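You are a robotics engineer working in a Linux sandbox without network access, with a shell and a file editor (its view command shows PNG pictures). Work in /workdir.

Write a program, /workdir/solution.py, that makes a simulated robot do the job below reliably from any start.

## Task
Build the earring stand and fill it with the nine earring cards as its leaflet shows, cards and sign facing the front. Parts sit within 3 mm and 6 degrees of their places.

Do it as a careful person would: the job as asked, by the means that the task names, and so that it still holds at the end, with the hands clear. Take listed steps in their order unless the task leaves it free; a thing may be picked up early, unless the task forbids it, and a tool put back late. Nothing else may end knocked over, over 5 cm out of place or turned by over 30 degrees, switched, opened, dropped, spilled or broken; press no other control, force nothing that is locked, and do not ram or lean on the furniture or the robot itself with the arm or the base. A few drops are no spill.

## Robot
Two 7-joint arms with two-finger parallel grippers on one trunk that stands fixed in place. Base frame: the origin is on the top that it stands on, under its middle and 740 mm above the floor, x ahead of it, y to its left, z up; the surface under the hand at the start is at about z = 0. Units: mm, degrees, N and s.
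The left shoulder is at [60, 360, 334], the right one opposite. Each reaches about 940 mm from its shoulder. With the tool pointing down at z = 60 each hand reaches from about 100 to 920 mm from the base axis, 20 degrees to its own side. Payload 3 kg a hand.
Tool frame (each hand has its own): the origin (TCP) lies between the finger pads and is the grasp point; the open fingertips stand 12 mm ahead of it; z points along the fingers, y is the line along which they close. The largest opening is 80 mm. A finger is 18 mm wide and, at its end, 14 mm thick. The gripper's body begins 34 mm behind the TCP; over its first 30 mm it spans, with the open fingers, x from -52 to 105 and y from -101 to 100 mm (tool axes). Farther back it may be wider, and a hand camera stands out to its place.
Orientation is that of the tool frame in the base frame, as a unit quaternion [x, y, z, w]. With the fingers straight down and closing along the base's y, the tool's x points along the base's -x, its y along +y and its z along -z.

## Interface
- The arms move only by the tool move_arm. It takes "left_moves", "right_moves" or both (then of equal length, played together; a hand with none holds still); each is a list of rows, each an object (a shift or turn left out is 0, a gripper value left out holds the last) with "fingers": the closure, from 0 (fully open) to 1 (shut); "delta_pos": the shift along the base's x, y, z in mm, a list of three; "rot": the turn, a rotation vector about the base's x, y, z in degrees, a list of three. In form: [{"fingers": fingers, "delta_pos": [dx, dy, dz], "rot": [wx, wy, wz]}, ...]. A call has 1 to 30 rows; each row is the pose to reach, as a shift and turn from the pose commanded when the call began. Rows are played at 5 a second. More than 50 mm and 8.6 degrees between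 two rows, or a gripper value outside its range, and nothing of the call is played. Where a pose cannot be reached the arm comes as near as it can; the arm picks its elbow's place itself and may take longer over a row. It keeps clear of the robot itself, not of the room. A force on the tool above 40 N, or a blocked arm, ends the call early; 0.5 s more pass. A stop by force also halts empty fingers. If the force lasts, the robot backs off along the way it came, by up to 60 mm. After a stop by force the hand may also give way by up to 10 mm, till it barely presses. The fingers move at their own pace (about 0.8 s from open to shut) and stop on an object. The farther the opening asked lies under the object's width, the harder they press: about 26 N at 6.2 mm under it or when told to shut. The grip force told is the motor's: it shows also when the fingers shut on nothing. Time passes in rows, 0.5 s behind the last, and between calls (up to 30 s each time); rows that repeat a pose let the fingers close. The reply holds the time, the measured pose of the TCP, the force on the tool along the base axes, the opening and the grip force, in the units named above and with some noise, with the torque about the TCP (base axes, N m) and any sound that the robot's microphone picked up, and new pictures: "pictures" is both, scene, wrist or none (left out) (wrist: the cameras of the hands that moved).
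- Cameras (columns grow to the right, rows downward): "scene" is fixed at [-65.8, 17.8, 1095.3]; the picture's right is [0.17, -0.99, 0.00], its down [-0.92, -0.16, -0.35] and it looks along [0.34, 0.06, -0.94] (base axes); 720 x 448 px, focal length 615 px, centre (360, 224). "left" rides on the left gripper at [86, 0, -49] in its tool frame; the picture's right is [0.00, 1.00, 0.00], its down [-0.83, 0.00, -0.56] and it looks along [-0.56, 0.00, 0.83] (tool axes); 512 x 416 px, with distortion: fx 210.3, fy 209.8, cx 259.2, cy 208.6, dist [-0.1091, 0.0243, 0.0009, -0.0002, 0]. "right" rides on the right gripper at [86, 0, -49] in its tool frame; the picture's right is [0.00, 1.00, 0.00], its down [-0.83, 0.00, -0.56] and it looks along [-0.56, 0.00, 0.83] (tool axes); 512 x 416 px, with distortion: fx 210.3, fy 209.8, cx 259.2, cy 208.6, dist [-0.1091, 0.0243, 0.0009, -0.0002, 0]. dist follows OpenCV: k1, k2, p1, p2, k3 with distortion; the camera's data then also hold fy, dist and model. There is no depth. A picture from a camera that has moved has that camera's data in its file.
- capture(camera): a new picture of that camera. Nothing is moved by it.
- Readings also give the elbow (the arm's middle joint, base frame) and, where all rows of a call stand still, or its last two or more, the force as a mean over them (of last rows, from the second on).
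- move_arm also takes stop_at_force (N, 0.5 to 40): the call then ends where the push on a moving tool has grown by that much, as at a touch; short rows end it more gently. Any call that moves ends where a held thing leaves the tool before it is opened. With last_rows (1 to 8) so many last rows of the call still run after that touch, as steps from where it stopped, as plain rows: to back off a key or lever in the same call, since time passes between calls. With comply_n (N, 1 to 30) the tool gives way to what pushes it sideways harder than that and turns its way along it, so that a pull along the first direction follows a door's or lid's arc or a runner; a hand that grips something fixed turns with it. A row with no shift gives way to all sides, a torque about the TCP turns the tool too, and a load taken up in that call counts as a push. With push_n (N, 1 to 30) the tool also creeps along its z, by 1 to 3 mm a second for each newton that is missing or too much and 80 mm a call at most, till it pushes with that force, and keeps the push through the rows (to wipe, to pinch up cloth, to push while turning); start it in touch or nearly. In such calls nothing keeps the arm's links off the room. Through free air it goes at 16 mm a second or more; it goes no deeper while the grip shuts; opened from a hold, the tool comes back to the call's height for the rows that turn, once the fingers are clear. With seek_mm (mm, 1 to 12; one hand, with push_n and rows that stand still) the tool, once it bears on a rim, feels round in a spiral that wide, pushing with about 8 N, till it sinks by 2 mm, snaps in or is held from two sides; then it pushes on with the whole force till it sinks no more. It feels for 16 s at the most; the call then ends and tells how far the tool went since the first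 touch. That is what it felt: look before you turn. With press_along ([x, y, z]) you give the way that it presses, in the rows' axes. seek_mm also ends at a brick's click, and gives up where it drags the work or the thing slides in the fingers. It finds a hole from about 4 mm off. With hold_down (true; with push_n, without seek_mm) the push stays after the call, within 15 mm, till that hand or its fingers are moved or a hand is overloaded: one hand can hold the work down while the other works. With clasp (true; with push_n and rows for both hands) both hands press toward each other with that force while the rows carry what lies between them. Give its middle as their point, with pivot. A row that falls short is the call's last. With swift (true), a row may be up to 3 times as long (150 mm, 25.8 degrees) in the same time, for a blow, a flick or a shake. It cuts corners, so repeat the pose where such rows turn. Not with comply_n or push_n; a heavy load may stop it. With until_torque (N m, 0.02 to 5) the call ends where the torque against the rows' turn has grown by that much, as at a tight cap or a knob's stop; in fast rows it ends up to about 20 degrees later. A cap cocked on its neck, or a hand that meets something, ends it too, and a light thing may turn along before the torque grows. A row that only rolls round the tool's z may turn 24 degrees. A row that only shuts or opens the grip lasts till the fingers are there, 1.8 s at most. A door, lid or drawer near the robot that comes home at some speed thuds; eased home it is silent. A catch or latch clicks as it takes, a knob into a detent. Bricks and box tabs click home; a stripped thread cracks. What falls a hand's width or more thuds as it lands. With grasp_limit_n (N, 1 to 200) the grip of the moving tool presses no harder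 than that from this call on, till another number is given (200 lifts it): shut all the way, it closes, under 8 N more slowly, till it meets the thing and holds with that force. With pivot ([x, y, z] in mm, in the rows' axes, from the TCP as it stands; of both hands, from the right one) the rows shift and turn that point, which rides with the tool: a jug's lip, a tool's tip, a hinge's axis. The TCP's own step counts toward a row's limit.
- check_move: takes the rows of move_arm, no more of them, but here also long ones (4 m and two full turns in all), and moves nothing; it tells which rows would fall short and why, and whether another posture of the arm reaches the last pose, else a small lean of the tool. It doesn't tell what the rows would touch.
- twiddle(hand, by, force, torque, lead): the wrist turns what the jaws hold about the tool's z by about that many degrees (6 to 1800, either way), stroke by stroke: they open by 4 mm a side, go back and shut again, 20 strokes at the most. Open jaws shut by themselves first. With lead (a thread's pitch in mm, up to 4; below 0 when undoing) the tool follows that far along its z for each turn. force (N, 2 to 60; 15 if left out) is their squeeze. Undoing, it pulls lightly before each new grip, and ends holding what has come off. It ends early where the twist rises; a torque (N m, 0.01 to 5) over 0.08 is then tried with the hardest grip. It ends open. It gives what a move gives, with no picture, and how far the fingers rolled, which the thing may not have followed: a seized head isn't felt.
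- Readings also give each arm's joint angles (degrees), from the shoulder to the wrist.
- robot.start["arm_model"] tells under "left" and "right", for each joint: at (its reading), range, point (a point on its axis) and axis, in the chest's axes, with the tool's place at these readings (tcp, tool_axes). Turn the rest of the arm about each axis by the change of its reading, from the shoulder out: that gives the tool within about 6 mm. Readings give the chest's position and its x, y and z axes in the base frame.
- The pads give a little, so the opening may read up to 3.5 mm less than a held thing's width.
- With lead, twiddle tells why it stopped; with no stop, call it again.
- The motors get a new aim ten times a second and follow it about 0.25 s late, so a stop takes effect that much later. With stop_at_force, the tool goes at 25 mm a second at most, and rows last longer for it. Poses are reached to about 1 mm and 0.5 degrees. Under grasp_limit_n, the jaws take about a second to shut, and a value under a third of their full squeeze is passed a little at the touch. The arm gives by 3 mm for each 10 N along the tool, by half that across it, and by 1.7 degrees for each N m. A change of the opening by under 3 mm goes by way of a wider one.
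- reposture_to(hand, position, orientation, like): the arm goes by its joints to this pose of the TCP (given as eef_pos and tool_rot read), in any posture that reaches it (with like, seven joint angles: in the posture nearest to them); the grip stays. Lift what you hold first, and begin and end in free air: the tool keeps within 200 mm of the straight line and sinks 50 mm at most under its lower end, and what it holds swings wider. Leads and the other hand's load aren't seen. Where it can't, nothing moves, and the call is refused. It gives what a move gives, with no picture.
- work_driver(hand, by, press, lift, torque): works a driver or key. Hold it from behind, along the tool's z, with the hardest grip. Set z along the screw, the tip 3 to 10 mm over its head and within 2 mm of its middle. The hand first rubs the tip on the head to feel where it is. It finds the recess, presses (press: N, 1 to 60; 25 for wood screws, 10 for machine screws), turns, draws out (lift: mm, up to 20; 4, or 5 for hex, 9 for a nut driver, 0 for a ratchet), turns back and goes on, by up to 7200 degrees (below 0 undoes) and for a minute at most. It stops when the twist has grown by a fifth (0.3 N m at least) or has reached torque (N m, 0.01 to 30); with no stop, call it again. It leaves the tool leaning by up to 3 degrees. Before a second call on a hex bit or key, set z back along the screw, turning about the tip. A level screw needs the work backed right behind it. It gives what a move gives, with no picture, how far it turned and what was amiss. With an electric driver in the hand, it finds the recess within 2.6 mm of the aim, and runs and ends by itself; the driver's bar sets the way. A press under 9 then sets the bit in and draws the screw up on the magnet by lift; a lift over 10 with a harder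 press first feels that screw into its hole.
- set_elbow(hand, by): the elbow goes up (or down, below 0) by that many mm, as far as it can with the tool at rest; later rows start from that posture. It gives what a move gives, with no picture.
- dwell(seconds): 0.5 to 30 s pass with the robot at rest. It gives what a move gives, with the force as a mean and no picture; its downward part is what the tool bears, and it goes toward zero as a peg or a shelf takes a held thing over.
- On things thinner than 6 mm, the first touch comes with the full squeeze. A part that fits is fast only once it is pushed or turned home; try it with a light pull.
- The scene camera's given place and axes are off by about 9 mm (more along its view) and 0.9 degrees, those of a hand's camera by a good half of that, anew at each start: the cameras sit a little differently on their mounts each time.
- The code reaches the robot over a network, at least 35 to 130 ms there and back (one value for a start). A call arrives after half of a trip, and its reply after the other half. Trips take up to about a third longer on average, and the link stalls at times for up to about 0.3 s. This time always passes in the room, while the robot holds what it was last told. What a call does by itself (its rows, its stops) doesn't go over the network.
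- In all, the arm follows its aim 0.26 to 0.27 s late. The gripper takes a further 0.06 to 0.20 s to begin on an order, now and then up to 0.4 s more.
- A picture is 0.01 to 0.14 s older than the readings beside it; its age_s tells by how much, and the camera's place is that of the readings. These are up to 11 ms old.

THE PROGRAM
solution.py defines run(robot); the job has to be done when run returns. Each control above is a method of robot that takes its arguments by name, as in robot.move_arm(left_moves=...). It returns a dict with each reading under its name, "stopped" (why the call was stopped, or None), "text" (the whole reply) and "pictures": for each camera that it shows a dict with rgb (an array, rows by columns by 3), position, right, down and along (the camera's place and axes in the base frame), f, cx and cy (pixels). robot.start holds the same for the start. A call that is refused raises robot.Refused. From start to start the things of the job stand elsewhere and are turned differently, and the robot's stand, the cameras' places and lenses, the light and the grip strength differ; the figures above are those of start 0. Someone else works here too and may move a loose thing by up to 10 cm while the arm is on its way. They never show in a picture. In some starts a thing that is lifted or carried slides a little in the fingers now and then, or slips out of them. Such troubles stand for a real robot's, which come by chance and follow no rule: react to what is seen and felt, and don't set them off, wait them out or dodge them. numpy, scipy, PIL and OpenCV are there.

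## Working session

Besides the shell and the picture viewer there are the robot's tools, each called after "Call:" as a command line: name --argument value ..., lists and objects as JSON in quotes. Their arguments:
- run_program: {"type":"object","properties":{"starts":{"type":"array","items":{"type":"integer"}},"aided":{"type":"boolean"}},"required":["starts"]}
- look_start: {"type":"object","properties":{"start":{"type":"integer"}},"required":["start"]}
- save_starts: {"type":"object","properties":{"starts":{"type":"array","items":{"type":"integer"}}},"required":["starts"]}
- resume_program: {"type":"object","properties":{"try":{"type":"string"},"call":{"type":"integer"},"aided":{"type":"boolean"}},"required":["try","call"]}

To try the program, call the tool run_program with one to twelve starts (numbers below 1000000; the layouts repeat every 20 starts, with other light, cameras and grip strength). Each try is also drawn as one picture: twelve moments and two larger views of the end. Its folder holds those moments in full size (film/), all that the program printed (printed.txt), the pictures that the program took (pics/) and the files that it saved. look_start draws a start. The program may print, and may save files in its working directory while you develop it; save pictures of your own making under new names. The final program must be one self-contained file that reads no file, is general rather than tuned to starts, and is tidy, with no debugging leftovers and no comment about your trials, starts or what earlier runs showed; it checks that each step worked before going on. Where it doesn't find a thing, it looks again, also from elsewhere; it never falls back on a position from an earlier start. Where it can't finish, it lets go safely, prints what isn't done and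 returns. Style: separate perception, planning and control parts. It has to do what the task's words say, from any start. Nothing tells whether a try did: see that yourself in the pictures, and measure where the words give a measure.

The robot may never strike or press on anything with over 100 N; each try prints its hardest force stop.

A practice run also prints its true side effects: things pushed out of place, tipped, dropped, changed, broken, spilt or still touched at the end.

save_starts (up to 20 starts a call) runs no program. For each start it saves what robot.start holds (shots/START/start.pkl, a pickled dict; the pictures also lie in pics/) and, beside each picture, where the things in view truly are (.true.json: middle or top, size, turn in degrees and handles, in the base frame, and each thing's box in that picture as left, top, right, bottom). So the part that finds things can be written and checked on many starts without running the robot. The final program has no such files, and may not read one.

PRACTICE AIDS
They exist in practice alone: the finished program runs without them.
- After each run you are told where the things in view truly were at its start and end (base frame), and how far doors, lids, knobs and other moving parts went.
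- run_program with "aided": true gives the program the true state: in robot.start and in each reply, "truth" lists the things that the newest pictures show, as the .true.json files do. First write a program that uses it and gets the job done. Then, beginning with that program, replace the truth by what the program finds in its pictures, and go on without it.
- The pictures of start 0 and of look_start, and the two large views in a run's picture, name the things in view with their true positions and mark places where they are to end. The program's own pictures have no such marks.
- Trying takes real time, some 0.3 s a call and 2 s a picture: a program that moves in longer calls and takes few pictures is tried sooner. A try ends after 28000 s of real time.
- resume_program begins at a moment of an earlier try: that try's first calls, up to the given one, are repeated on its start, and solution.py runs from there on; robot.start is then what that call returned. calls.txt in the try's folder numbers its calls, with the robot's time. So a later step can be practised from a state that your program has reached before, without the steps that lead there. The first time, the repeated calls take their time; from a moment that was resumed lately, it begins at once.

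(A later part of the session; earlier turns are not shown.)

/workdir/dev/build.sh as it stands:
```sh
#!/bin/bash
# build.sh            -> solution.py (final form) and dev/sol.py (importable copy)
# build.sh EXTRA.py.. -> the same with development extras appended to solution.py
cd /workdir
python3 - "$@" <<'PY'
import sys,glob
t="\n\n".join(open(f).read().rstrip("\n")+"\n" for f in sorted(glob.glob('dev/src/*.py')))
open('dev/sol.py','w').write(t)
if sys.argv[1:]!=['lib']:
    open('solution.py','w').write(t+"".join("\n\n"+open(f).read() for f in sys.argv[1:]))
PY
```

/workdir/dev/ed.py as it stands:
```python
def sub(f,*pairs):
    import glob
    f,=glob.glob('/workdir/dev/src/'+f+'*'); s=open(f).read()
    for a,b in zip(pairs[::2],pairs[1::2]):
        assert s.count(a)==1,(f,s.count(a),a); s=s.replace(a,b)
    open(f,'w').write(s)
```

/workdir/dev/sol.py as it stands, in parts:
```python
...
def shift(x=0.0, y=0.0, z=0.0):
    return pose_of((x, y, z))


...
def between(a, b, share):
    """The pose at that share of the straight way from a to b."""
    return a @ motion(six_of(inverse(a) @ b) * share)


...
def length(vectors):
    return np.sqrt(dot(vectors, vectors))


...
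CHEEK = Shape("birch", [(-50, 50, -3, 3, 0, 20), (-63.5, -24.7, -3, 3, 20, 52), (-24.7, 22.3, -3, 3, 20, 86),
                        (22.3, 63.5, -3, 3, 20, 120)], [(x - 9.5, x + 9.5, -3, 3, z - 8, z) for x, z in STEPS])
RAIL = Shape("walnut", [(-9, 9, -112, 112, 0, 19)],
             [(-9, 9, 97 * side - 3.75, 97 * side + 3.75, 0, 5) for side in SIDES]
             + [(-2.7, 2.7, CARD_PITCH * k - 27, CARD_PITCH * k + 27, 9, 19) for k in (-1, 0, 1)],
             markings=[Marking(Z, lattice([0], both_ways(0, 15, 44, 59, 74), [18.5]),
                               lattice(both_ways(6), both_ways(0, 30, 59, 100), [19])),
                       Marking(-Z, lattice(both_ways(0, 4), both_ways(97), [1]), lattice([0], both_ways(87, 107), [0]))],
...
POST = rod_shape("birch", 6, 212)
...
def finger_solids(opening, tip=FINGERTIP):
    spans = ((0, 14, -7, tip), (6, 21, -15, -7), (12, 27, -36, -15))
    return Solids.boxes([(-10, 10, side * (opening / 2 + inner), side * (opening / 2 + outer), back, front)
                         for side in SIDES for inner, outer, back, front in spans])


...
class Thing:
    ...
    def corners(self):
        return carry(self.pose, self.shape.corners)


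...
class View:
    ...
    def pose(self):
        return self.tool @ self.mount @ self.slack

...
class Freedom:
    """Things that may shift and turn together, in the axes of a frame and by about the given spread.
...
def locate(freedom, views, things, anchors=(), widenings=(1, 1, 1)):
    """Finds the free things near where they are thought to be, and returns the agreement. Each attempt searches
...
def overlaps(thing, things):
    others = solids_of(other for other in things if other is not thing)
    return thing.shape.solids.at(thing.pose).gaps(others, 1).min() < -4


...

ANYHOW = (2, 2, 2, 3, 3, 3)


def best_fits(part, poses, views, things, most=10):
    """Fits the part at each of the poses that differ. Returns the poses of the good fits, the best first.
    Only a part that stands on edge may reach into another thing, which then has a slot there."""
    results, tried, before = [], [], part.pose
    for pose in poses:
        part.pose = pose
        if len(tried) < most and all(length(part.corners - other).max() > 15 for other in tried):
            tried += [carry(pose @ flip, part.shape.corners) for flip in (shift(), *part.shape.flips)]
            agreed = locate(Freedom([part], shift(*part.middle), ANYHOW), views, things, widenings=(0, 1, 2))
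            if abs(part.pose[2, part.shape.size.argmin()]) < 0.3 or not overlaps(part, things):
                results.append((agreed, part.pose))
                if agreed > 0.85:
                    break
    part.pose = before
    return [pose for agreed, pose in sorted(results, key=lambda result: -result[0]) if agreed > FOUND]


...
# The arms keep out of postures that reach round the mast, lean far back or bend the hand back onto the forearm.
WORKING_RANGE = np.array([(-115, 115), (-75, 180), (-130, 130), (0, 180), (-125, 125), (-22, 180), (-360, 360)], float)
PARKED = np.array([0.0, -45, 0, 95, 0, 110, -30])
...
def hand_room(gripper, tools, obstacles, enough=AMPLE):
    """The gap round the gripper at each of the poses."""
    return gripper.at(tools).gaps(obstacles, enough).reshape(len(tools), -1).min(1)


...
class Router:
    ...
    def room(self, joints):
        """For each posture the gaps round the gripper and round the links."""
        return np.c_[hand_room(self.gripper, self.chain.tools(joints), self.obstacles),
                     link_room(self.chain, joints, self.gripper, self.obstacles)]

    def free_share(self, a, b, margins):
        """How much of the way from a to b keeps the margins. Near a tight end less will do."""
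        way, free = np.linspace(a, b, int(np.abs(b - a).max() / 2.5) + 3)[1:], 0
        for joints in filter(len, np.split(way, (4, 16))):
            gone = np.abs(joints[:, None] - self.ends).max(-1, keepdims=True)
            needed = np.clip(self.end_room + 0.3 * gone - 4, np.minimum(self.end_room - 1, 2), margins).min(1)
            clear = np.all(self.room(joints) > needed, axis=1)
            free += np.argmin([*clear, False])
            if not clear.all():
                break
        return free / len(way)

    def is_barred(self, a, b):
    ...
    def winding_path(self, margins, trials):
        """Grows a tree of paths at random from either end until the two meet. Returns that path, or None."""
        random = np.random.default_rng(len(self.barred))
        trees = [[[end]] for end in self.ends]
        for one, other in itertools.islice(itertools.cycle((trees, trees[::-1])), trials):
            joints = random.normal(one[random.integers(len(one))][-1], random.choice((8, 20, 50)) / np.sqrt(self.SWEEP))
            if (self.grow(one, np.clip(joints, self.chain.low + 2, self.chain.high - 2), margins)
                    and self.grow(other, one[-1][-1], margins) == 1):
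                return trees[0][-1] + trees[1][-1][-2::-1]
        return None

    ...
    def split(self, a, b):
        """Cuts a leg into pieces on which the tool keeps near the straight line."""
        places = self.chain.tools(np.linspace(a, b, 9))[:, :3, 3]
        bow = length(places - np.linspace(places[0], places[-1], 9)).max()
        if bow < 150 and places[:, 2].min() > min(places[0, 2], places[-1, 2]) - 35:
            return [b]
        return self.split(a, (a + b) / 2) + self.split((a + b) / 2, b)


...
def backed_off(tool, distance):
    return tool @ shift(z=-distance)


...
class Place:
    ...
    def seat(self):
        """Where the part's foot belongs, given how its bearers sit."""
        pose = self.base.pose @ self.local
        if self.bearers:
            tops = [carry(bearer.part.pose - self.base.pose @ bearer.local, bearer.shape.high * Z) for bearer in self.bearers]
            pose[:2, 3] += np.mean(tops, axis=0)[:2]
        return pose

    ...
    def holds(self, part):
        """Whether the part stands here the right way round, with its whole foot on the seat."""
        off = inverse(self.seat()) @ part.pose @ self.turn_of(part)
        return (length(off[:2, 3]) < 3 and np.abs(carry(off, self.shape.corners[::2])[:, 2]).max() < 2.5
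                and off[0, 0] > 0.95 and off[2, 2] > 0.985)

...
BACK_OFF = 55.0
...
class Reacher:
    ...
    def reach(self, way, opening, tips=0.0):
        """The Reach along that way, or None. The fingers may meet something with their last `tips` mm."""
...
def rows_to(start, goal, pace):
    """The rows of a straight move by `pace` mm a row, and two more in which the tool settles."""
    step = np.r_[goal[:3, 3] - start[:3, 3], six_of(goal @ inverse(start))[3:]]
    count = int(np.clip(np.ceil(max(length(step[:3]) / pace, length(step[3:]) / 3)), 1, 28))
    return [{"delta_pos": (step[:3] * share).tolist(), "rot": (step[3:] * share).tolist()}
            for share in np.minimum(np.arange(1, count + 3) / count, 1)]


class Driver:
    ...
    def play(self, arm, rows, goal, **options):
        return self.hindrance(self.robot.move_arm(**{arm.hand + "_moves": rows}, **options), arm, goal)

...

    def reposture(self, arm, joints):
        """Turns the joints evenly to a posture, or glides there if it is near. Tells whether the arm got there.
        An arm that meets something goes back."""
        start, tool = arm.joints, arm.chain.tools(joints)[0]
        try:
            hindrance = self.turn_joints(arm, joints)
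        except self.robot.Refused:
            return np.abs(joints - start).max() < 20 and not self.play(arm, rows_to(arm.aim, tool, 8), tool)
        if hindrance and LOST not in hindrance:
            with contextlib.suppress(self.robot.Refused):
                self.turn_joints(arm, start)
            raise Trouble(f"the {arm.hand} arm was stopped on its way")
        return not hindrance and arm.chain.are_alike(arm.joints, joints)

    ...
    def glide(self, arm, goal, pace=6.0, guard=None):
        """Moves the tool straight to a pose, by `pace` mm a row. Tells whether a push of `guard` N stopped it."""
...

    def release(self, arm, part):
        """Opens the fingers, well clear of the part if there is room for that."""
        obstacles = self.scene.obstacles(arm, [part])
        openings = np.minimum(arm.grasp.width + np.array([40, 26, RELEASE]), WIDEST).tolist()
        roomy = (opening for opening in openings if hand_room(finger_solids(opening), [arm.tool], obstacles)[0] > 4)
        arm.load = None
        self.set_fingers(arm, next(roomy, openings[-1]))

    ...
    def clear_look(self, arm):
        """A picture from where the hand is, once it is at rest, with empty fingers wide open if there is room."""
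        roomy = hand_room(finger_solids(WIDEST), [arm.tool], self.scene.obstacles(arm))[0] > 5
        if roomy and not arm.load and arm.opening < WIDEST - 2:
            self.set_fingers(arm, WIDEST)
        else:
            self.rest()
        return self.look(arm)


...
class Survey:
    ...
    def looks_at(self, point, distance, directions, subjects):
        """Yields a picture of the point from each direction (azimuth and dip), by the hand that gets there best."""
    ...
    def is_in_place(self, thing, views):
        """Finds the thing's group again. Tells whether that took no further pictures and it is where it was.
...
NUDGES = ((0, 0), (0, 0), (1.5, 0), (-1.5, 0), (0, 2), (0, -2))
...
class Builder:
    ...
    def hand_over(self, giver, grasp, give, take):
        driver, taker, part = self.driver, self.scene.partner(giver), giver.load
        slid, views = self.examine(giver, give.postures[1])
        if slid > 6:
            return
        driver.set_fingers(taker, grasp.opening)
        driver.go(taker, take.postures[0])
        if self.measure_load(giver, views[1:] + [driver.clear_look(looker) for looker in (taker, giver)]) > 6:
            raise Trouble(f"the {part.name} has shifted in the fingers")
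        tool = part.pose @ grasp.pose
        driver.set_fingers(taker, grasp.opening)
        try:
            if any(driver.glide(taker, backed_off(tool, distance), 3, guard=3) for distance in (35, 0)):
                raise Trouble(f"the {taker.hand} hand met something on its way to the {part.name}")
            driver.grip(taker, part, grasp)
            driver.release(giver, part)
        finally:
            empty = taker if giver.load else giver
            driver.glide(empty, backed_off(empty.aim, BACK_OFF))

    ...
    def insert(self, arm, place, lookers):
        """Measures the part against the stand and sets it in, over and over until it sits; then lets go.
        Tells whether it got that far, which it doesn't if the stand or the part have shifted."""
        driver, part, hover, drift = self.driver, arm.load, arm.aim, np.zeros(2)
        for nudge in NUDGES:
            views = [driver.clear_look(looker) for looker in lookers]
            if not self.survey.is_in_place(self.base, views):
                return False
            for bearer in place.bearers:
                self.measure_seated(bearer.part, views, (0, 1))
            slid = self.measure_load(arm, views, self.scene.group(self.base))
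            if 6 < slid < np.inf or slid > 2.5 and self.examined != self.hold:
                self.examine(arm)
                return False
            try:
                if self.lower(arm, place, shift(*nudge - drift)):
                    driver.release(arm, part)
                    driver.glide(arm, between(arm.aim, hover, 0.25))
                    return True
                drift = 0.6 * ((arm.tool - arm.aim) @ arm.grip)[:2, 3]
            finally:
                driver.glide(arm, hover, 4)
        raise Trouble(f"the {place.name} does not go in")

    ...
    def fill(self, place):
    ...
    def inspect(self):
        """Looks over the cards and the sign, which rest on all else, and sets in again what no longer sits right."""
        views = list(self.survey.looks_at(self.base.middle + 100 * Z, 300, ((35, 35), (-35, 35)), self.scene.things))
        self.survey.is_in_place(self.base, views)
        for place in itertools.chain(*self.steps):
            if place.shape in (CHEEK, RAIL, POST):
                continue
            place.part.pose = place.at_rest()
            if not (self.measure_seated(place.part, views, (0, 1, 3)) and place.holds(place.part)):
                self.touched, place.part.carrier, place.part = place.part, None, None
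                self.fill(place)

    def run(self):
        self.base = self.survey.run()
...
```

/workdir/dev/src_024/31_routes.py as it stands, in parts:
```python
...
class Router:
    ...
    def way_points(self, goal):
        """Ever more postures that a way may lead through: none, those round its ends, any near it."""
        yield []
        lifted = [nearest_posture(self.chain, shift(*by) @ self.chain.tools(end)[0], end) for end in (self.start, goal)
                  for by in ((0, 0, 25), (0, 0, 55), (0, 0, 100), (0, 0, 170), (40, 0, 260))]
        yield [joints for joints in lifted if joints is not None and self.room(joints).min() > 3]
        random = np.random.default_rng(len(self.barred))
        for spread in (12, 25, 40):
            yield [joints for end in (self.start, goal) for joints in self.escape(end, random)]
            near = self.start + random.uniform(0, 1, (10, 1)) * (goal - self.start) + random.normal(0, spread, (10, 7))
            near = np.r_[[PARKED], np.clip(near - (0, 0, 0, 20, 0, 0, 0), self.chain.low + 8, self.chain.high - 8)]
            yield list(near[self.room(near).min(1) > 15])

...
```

View /workdir/view/a.png

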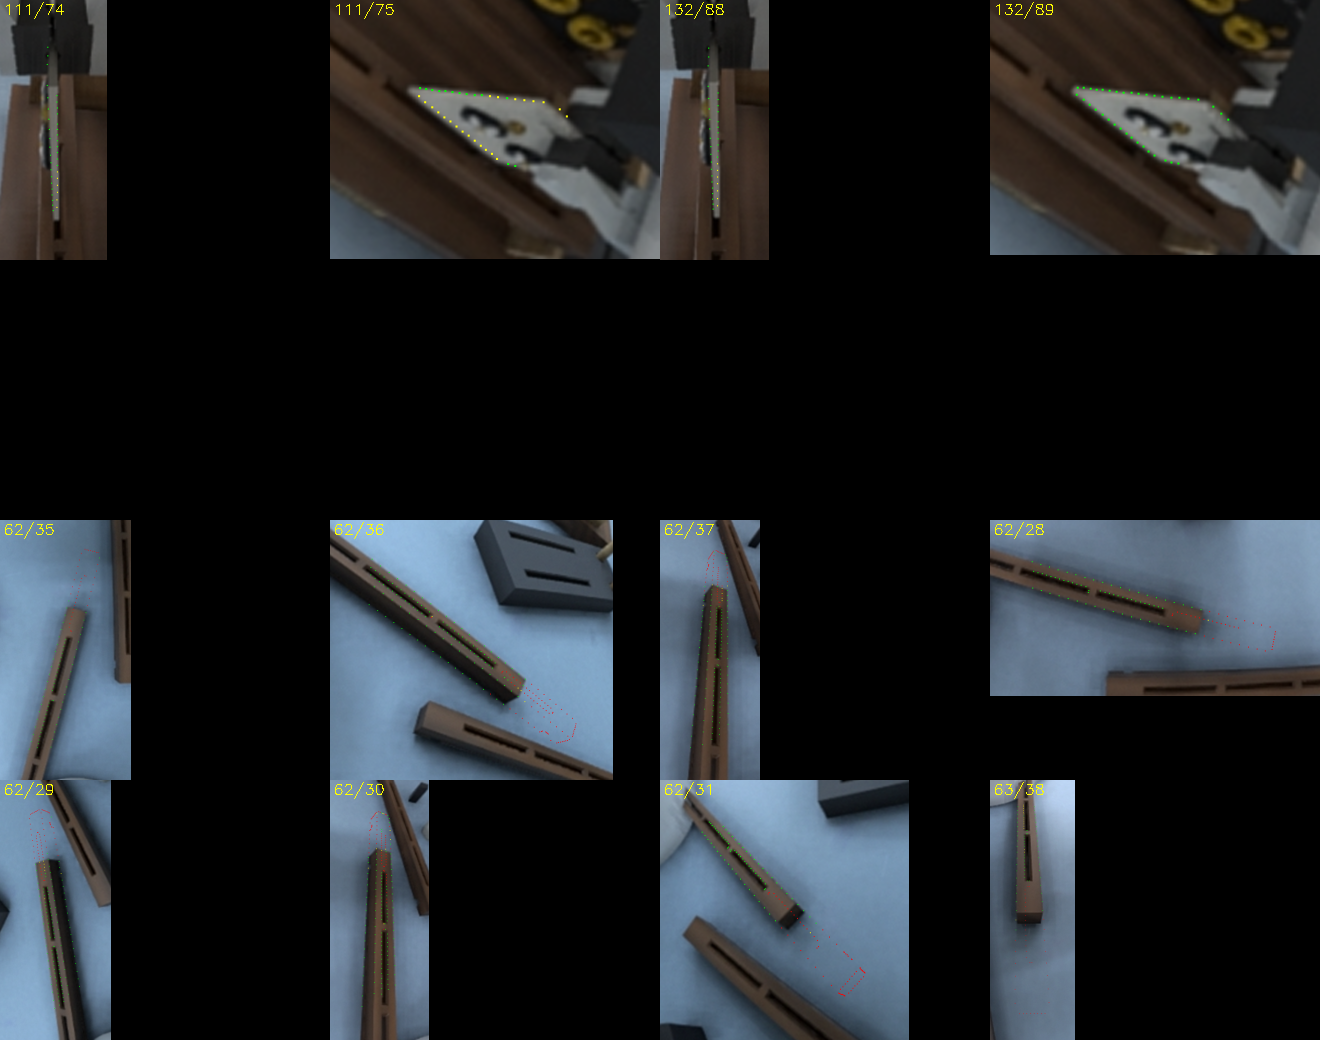

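```bash
cd /workdir && dev/py - <<'E'
import sys; sys.path.insert(0,'dev')
from ed import sub
sub('30','(-115, 115), (-75, 180),','(-115, 115), (-60, 180),')
sub('31','''        way, free = np.linspace(a, b, int(np.abs(b - a).max() / 2.5) + 3)[1:], 0
        for joints in filter(len, np.split(way, (4, 16))):
            gone = np.abs(joints[:, None] - self.ends).max(-1, keepdims=True)
            needed = np.clip(self.end_room + 0.3 * gone - 4, np.minimum(self.end_room - 1, 2), margins).min(1)
            clear = np.all(self.room(joints) > needed, axis=1)
            free += np.argmin([*clear, False])
            if not clear.all():
                break
        return free / len(way)
''','''        shares = np.linspace(0, 1, int(np.abs(b - a).max() / 2.5) + 3)
        near_ends = shares[1] * np.array([0.25, 0.55, 1.5])
        shares, free = np.sort(np.r_[shares, near_ends, 1 - near_ends]), 0
        for joints in filter(len, np.split(a + (b - a) * shares[1:, None], (6, 18))):
            gone = np.abs(joints[:, None] - self.ends).max(-1, keepdims=True)
            needed = np.clip(self.end_room + 0.3 * gone - 4, np.minimum(self.end_room - 1, 3), margins).min(1)
            clear = np.all(self.room(joints) > needed, axis=1)
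            free += np.argmin([*clear, False])
            if not clear.all():
                break
        return shares[free]
''','self.chain.low + 2, self.chain.high - 2','self.chain.low + 8, self.chain.high - 8',
'''        """Cuts a leg into pieces on which the tool keeps near the straight line."""
        places = self.chain.tools(np.linspace(a, b, 9))[:, :3, 3]
        bow = length(places - np.linspace(places[0], places[-1], 9)).max()
        if bow < 150 and places[:, 2].min() > min(places[0, 2], places[-1, 2]) - 35:
''','''        """Cuts a leg into pieces on which the tool tilts little and keeps near the straight line."""
        tools = self.chain.tools(np.linspace(a, b, 9))
        places, ups = tools[:, :3, 3], tools[:, 2, :3]
        bow = length(places - np.linspace(places[0], places[-1], 9)).max()
        if bow < 120 and (ups @ ups[0]).min() > 0.9 and places[:, 2].min() > min(places[0, 2], places[-1, 2]) - 30:
''')
sub('40','''    def reposture(self, arm, joints):
        """Turns the joints evenly to a posture, or glides there if it is near. Tells whether the arm got there.
        An arm that meets something goes back."""
''','''    def reposture(self, arm, joints, halvings=3):
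        """Turns the joints evenly to a posture, in smaller steps if that is refused. Tells whether the arm got there.
        An arm that meets something goes back."""
''','''        start, tool = arm.joints, arm.chain.tools(joints)[0]
        try:''','''        start = arm.joints
        try:''','''            return np.abs(joints - start).max() < 20 and not self.play(arm, rows_to(arm.aim, tool, 8), tool)
''','''            return halvings > 0 and all(self.reposture(arm, step, halvings - 1) for step in ((start + joints) / 2, joints))
''','''    def release(self, arm, part):
        """Opens the fingers, well clear of the part if there is room for that."""
        obstacles = self.scene.obstacles(arm, [part])
''','''    def release(self, arm, part, retreat):
        """Opens the fingers, well clear of the part if there is room for that on the way to the retreat."""
        obstacles = self.scene.obstacles(arm, [part])
        way = [between(arm.tool, retreat, share) for share in np.linspace(0, 1, 7)]
''','''hand_room(finger_solids(opening), [arm.tool], obstacles)[0] > 4)''','''hand_room(finger_solids(opening), way, obstacles).min() > 5)''',
'''self.scene.obstacles(arm))[0] > 5
''','''self.scene.obstacles(arm))[0] > 8
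''')
sub('51','driver.release(giver, part)','driver.release(giver, part, backed_off(giver.aim, BACK_OFF))',
'''                    driver.release(arm, part)
                    driver.glide(arm, between''','''                    driver.release(arm, part, hover)
                    driver.glide(arm, between''',
'''                driver.release(arm, part)
                driver.glide(arm, reach.tools[0])''','''                driver.release(arm, part, reach.tools[0])
                driver.glide(arm, reach.tools[0])''',
'''        for nudge in NUDGES:
''','''        for failed, nudge in enumerate(NUDGES):
''','''            if 6 < slid < np.inf or slid > 2.5 and self.examined != self.hold:''','''            if 6 < slid < np.inf or (slid > 2.5 or failed > 1) and self.examined != self.hold:''',
'''        views = list(self.survey.looks_at(self.base.middle + 100 * Z, 300, ((35, 35), (-35, 35)), self.scene.things))
        self.survey.is_in_place(self.base, views)
        for place in itertools.chain(*self.steps):
            if place.shape in (CHEEK, RAIL, POST):
                continue
''','''        places = [place for place in itertools.chain(*self.steps) if place.part and place.shape not in (CHEEK, RAIL, POST)]
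        if not places:
            return
        views = list(self.survey.looks_at(self.base.middle + 100 * Z, 300, ((35, 35), (-35, 35)), self.scene.things))
        self.survey.is_in_place(self.base, views)
        for place in places:
''','''                self.fill(place)
        self.inspect()
''','''                self.fill(place)
            self.inspect()
''')
sub('33','''        """Whether the part stands here the right way round, with its whole foot on the seat."""
''','''        """Whether the part stands here the right way round, with its whole foot on the seat and not leaning back."""
''','''and off[0, 0] > 0.95 and off[2, 2] > 0.985)''','''and off[0, 0] > 0.95 and off[2, 2] > 0.985 and off[0, 2] < 0.05)''')
sub('22','''ANYHOW = (2, 2, 2, 3, 3, 3)
''','''def anyhow(part):
    """The freedom of a fallen part: it is least well known along its length, and in its turn about that."""
    size = part.shape.size
    turns = 250 / (size.sum() - size)
    return Freedom([part], part.pose @ shift(*part.shape.middle), np.r_[2 + size / 15, 1 + turns])
''','''locate(Freedom([part], shift(*part.middle), ANYHOW), views, things, widenings=(0, 1, 2))''','''locate(anyhow(part), views, things, widenings=(0, 1, 2))''',
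'''            if abs(part.pose[2, part.shape.size.argmin()]) < 0.3 or not overlaps(part, things):
''','''            on_edge = abs(part.pose[2, part.shape.size.argmin()]) < 0.3
            if part.corners[:, 2].min() > -4 and (on_edge or not overlaps(part, things)):
''')
sub('50','Freedom([part], shift(*part.middle), ANYHOW)','anyhow(part)')
E
dev/build.sh lib; cat dev/t8.py; cat dev/t11.py
```

```text
from dlib import *
import re
for d in sorted(glob.glob('runs/%s_*'%sys.argv[1])):
    r=None
    for l in open(d+'/dbg.txt'):
        m=re.match(r' NOROUTE \[(.*?)\] (\[.*\]) snap (\d+)',l)
        if not m: continue
        r=r or Run(d[6:8]+'_'+d.split('start')[1]); sc,_,p=r.snap(int(m.group(3))); s=np.array(m.group(1).split(),float); g=np.array(eval(m.group(2)))
        a=min(sc.arms.values(),key=lambda a:np.abs(a.joints-s).max()); R=Router(sc,a,g); t=time.time(); w=R.route()
        print(r.startno,m.group(3),a.hand[0],a.load and a.load.name,s,g,R.room(a.joints)[0].round(),R.room(g)[0].round(),w and len(w),'%.1fs'%(time.time()-t))
from t4 import *
def sim(sc,x,p):
    cost,(t,arm,g,f)=x; s='%s%.0f/%s'%(arm.hand[0],cost,gs(g)); arm.opening=g.opening; s+=go(sc,arm,f.postures[0])
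    arm.load,arm.grasp,arm.grip,arm.opening=t,g,inverse(g.pose),g.width; setj(arm,f.postures[0])
    for _ in range(5):
        rl=Relay(sc,t,p); d=rl.delivery(arm)
        if d and d.cost<9: break
        h=next(rl.handovers(arm),None)
        if not h:
            if not d: s+='>NOMEET'
            break
        g,give,take=h; o=sc.partner(arm); o.opening=g.opening; s+='>'+go(sc,arm,give.postures[1])+go(sc,o,take.postures[0])+gs(g)
        arm.load=None; setj(arm,give.postures[0]); o.load,o.grasp,o.grip,o.opening=t,g,inverse(g.pose),g.width; setj(o,take.postures[1]); s+=go(sc,arm,PARKED); arm=o
    if d: s+=go(sc,arm,d.postures[0])
    park(sc); return s,t
def gs(g): return '%.0f'%np.degrees(np.arccos(np.clip(-g.pose[2,2],-1,1)))+('R%d'%g.rock if g.rock else '')+'e'*(g.width>40)
if __name__=='__main__':
  for n in ([RUNS[int(k)] for k in sys.argv[1:]] or RUNS):
    sc,base=load(n); out=[];t0=time.time(); P=leaflet_places(base)
    for step in (P[:2],P[2:5],P[5:8],P[8:11],P[11:14],P[14:16],P[16:]):
        for p in easiest_order(sc,step)[1]:
            x=next(fetches_for(sc,p),None)
            if x: s,t=sim(sc,x,p)
            else: s='NONE'; t=[t for t in sc.things if t.shape is p.shape and t.carrier is not base][0]
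            out.append(p.name[0].upper()+s); t.pose=p.at_rest(); t.carrier=base; p.part=t
        out.append('|')
    print(n,' '.join(out),round(time.time()-t0),flush=True)
```

```bash
cd /workdir && ls dev dev/src && wc -l dev/src/*.py && cat dev/build.sh && ls runs | tail -20
```

```text
dev:
b1.py
build.sh
c1.py
c2.py
c3.py
cal0.py
cal1.py
cal6.pkl
cal_cam.npy
cal_eef.npy
cal_mix.npy
colours.pkl
colours3.pkl
dlib.py
ed.py
ev.py
fr.py
gaps.py
lay.py
layouts.py
mont.py
o2.py
ortho.py
py
repost.pkl
sol.py
solution_keep.py
src
src_024
src_027
src_old1
t1.py
t10.py
t11.py
t12.py
t13.py
t14.py
t15.py
t16.py
t17.py
t2.py
t3.py
t4.py
t5.py
t6.py
t7.py
t8.py
t9.py
x_debug.py
x_job.py
x_one.py
x_probe.py
x_survey.py
x_tmp.py
xlib.py

dev/src:
00_geometry.py
10_shapes.py
20_views.py
21_fit.py
22_find.py
30_kinematics.py
31_routes.py
32_grasps.py
33_places.py
34_transfers.py
40_control.py
50_survey.py
51_build.py
   183 dev/src/00_geometry.py
   169 dev/src/10_shapes.py
    94 dev/src/20_views.py
   221 dev/src/21_fit.py
   228 dev/src/22_find.py
   161 dev/src/30_kinematics.py
   188 dev/src/31_routes.py
   124 dev/src/32_grasps.py
    80 dev/src/33_places.py
   183 dev/src/34_transfers.py
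   179 dev/src/40_control.py
   151 dev/src/50_survey.py
   226 dev/src/51_build.py
  2187 total
#!/bin/bash
# build.sh            -> solution.py (final form) and dev/sol.py (importable copy)
# build.sh EXTRA.py.. -> the same with development extras appended to solution.py
cd /workdir
python3 - "$@" <<'PY'
import sys,glob
t="\n\n".join(open(f).read().rstrip("\n")+"\n" for f in sorted(glob.glob('dev/src/*.py')))
open('dev/sol.py','w').write(t)
if sys.argv[1:]!=['lib']:
    open('solution.py','w').write(t+"".join("\n\n"+open(f).read() for f in sys.argv[1:]))
PY
025_start41
025_start42
025_start45
025_start51
025_start52
025_start53
025_start54
025_start55
026_start44
027_start41
027_start42
027_start45
027_start46
027_start49
027_start51
027_start52
027_start53
027_start54
027_start55
028_start41
```

```bash
cd /workdir && cat dev/src/51_build.py
```

```text
# The fingers keep a part flat between them, but it may slide and turn in that plane. By its edges it may twist too.
HELD = (0.7, 0.2, 0.7, 0.4, 0.5, 0.4), (1, 0, 1, 0, 1, 0)
HELD_EDGEWISE = (1.2, 0.2, 0.7, 0.6, 1.2, 0.6), (1, 0, 1, 0.7, 1, 0.7)
NUDGES = ((0, 0), (0, 0), (1.5, 0), (-1.5, 0), (0, 2), (0, -2))
MOST_ACTIONS = 20


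class Builder:
    """Fills the places of the stand in the leaflet's order. `touched` is the part that a hand was last at,
    until it has been seen at rest again."""

    def __init__(self, driver):
        self.driver, self.scene, self.survey = driver, driver.scene, Survey(driver)
        self.base, self.steps = None, leaflet_steps(None)
        self.touched, self.hold, self.examined, self.failures = None, None, None, []

    def fetch(self, part, arm, grasp, reach):
        """Looks at the part from right above it and takes it up, unless it has been moved."""
        driver = self.driver
        driver.make_way_for(arm)
        driver.set_fingers(arm, grasp.opening)
        driver.go(arm, reach.postures[0])
        if not self.survey.is_in_place(part, [driver.clear_look(arm)]):
            return
        self.touched, tool = part, gripping_pose(part, grasp)
        hover = reach.tools[0] @ inverse(reach.tools[1]) @ tool
        by_the_tips = carry(inverse(tool), part.corners)[:, 2].min() > 4
        driver.set_fingers(arm, grasp.opening)
        try:
            for pose, pace in ((raised(tool, 28), 5), (backed_off(tool, -4 * by_the_tips), 2.5)):
                if driver.glide(arm, pose, pace, guard=4) and (inverse(tool) @ arm.tool)[2, 3] < -2.5:
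                    raise Trouble(f"the fingers met something over the {part.name}")
            driver.grip(arm, part, grasp)
        finally:
            driver.glide(arm, hover)

    def measure_load(self, arm, views, anchors=()):
        """Finds how the part lies in the fingers. Returns how far it has slid or turned; infinity if it isn't made out."""
        part, thought = arm.load, arm.grip
        freedom = Freedom([part], arm.tool, *(HELD_EDGEWISE if arm.grasp.edgewise else HELD))
        if locate(freedom, views, self.scene.things, anchors, (0, 2, 6, 14, 14, 30)) < FOUND:
            return np.inf
        settle_flip(part, views, self.scene.things, margin=0.35)
        arm.grip = inverse(arm.tool) @ part.pose
        return max(apart(inverse(thought), inverse(arm.grip)))

    def examine(self, arm, posture=SHOWING):
        """Shows the load's broad side to the other camera and measures it. Returns how far it has slid, and the views."""
        driver, partner, part = self.driver, self.scene.partner(arm), arm.load
        driver.make_way_for(arm)
        driver.go(arm, posture)
        lookers = [arm] + [partner] * driver.aim_camera(partner, face_sights(part), [part])
        views = [driver.clear_look(looker) for looker in lookers]
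        slid = self.measure_load(arm, views)
        if slid == np.inf:
            raise Trouble(f"the {part.name} can't be made out in the fingers")
        self.examined = self.hold
        return slid, views

    def hand_over(self, giver, grasp, give, take):
        driver, taker, part = self.driver, self.scene.partner(giver), giver.load
        slid, views = self.examine(giver, give.postures[1])
        if slid > 6:
            return
        driver.set_fingers(taker, grasp.opening)
        driver.go(taker, take.postures[0])
        if self.measure_load(giver, views[1:] + [driver.clear_look(looker) for looker in (taker, giver)]) > 6:
            raise Trouble(f"the {part.name} has shifted in the fingers")
        tool = part.pose @ grasp.pose
        driver.set_fingers(taker, grasp.opening)
        try:
            if any(driver.glide(taker, backed_off(tool, distance), 3, guard=3) for distance in (35, 0)):
                raise Trouble(f"the {taker.hand} hand met something on its way to the {part.name}")
            driver.grip(taker, part, grasp)
            driver.release(giver, part, backed_off(giver.aim, BACK_OFF))
        finally:
            empty = taker if giver.load else giver
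            driver.glide(empty, backed_off(empty.aim, BACK_OFF))

    def lower(self, arm, place, aside):
        """Lowers the part into its place, giving way to the chamfers that it meets. Tells whether it reaches its seat."""
        driver, push, part, tries = self.driver, HANDLING[place.shape].push, arm.load, 6
        first, *way = [pose @ inverse(arm.grip @ place.turn_of(part)) for pose in place.way_in()]
        if driver.glide(arm, aside @ first, 4, push):
            return False
        for tool in way:
            while driver.glide(arm, aside @ tool, 1.5, push) and place.height_of(part) > 1.5:
                slope, tries = driver.feel_slope(arm), tries - 1
                if not (slope.any() and tries):
                    return False
                aside = shift(*0.7 * slope) @ aside
                driver.glide(arm, shift(*0.7 * slope) @ arm.aim)
        return place.height_of(part) < 1.5

    def insert(self, arm, place, lookers):
        """Measures the part against the stand and sets it in, over and over until it sits; then lets go.
        Tells whether it got that far, which it doesn't if the stand or the part have shifted."""
        driver, part, hover, drift = self.driver, arm.load, arm.aim, np.zeros(2)
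        for failed, nudge in enumerate(NUDGES):
            views = [driver.clear_look(looker) for looker in lookers]
            if not self.survey.is_in_place(self.base, views):
                return False
            for bearer in place.bearers:
                self.measure_seated(bearer.part, views, (0, 1))
            slid = self.measure_load(arm, views, self.scene.group(self.base))
            if 6 < slid < np.inf or (slid > 2.5 or failed > 1) and self.examined != self.hold:
                self.examine(arm)
                return False
            try:
                if self.lower(arm, place, shift(*nudge - drift)):
                    driver.release(arm, part, hover)
                    driver.glide(arm, between(arm.aim, hover, 0.25))
                    return True
                drift = 0.6 * ((arm.tool - arm.aim) @ arm.grip)[:2, 3]
            finally:
                driver.glide(arm, hover, 4)
        raise Trouble(f"the {place.name} does not go in")

    def measure_seated(self, part, views, widenings=WIDER):
        stand = [thing for thing in self.scene.group(self.base) if thing is not part]
        return locate(Freedom([part], part.pose, HANDLING[part.shape].play), views, self.scene.things, stand, widenings) > FOUND

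    def accept(self, place):
        """Counts the place as filled if the part that was just seen at rest sits in it."""
        part, self.touched = self.touched, None
        if place.holds(part):
            place.part, part.carrier = part, self.base

    def deliver(self, arm, place, reach):
        driver, part, partner = self.driver, arm.load, self.scene.partner(arm)
        driver.make_way_for(arm)
        driver.go(arm, reach.postures[0])
        watched = any(driver.aim_camera(partner, place.sights(*wish), [part], reach.postures) for wish in ((1, 20), (1.5, 35)))
        lookers = [arm] + [partner] * watched
        if self.insert(arm, place, lookers):
            part.pose = place.at_rest()
            if self.measure_seated(part, [driver.clear_look(looker) for looker in lookers]) and place.holds(part):
                self.accept(place)

    def set_down(self, arm):
        """Lowers the load onto a free stretch of the table and lets go of it."""
        driver, part = self.driver, arm.load
        driver.make_way_for(arm)
        for reach in itertools.islice(ways_down(self.scene, arm), 4):
            if driver.travel(arm, reach.postures[0]):
                driver.glide(arm, shift(z=-15) @ reach.tools[1], 3, guard=3)
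                driver.release(arm, part, reach.tools[0])
                driver.glide(arm, reach.tools[0])
                return
        raise Trouble(f"there is nowhere to set the {part.name} down")

    def advance(self, place):
        """Takes the next action that brings a part nearer to the place. Tells whether there is one."""
        if arm := self.scene.loaded_arm():
            self.hold = arm.load, arm, arm.grasp
            relay = Relay(self.scene, arm.load, place, self.failures)
            hopeful = self.failures.count(self.hold) < 4
            if handover := hopeful and relay.handover(arm):
                self.hand_over(arm, *handover)
            elif reach := hopeful and relay.delivery(arm):
                self.deliver(arm, place, reach)
            else:
                self.set_down(arm)
        elif self.touched:
            self.survey.find_fallen(self.touched, [place.at_rest()])
            self.accept(place)
        elif option := next(fetches_for(self.scene, place, self.failures), None):
            self.hold = option[1][:3]
            self.fetch(*option[1])
        else:
            return False
        return True

    def fill(self, place):
        for _ in range(MOST_ACTIONS):
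            try:
                if not self.advance(place):
                    break
            except Trouble as trouble:
                print(f"{place.name}: {trouble}")
                self.failures, self.examined = [*self.failures, self.hold], None
            if place.part:
                return
        raise Trouble(f"the {place.name} could not be set in")

    def inspect(self):
        """Looks over the cards and the sign, which rest on all else, and sets in again what no longer sits right."""
        places = [place for place in itertools.chain(*self.steps) if place.part and place.shape not in (CHEEK, RAIL, POST)]
        if not places:
            return
        views = list(self.survey.looks_at(self.base.middle + 100 * Z, 300, ((35, 35), (-35, 35)), self.scene.things))
        self.survey.is_in_place(self.base, views)
        for place in places:
            place.part.pose = place.at_rest()
            if not (self.measure_seated(place.part, views, (0, 1, 3)) and place.holds(place.part)):
                self.touched, place.part.carrier, place.part = place.part, None, None
                self.fill(place)

    def run(self):
        self.base = self.survey.run()
        self.steps = leaflet_steps(self.base)
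        for step in self.steps:
            for place in easiest_order(self.scene, step)[1]:
                self.fill(place)
            self.inspect()

    def wind_up(self):
        """Sets down what is still held, takes the hands clear and tells what isn't done."""
        with contextlib.suppress(Trouble):
            if arm := self.scene.loaded_arm():
                self.set_down(arm)
        for arm in self.scene.arms.values():
            with contextlib.suppress(Trouble):
                self.driver.make_way_for(arm)
        missing = [place.name for place in itertools.chain(*self.steps) if not place.part]
        print("Not done: " + ", ".join(missing) if missing else "The stand is built and filled.")


def run(robot):
    builder = Builder(Driver(robot))
    try:
        builder.run()
    except (Trouble, robot.Refused) as trouble:
        print(f"Stopping: {trouble}")
    finally:
        builder.wind_up()
```

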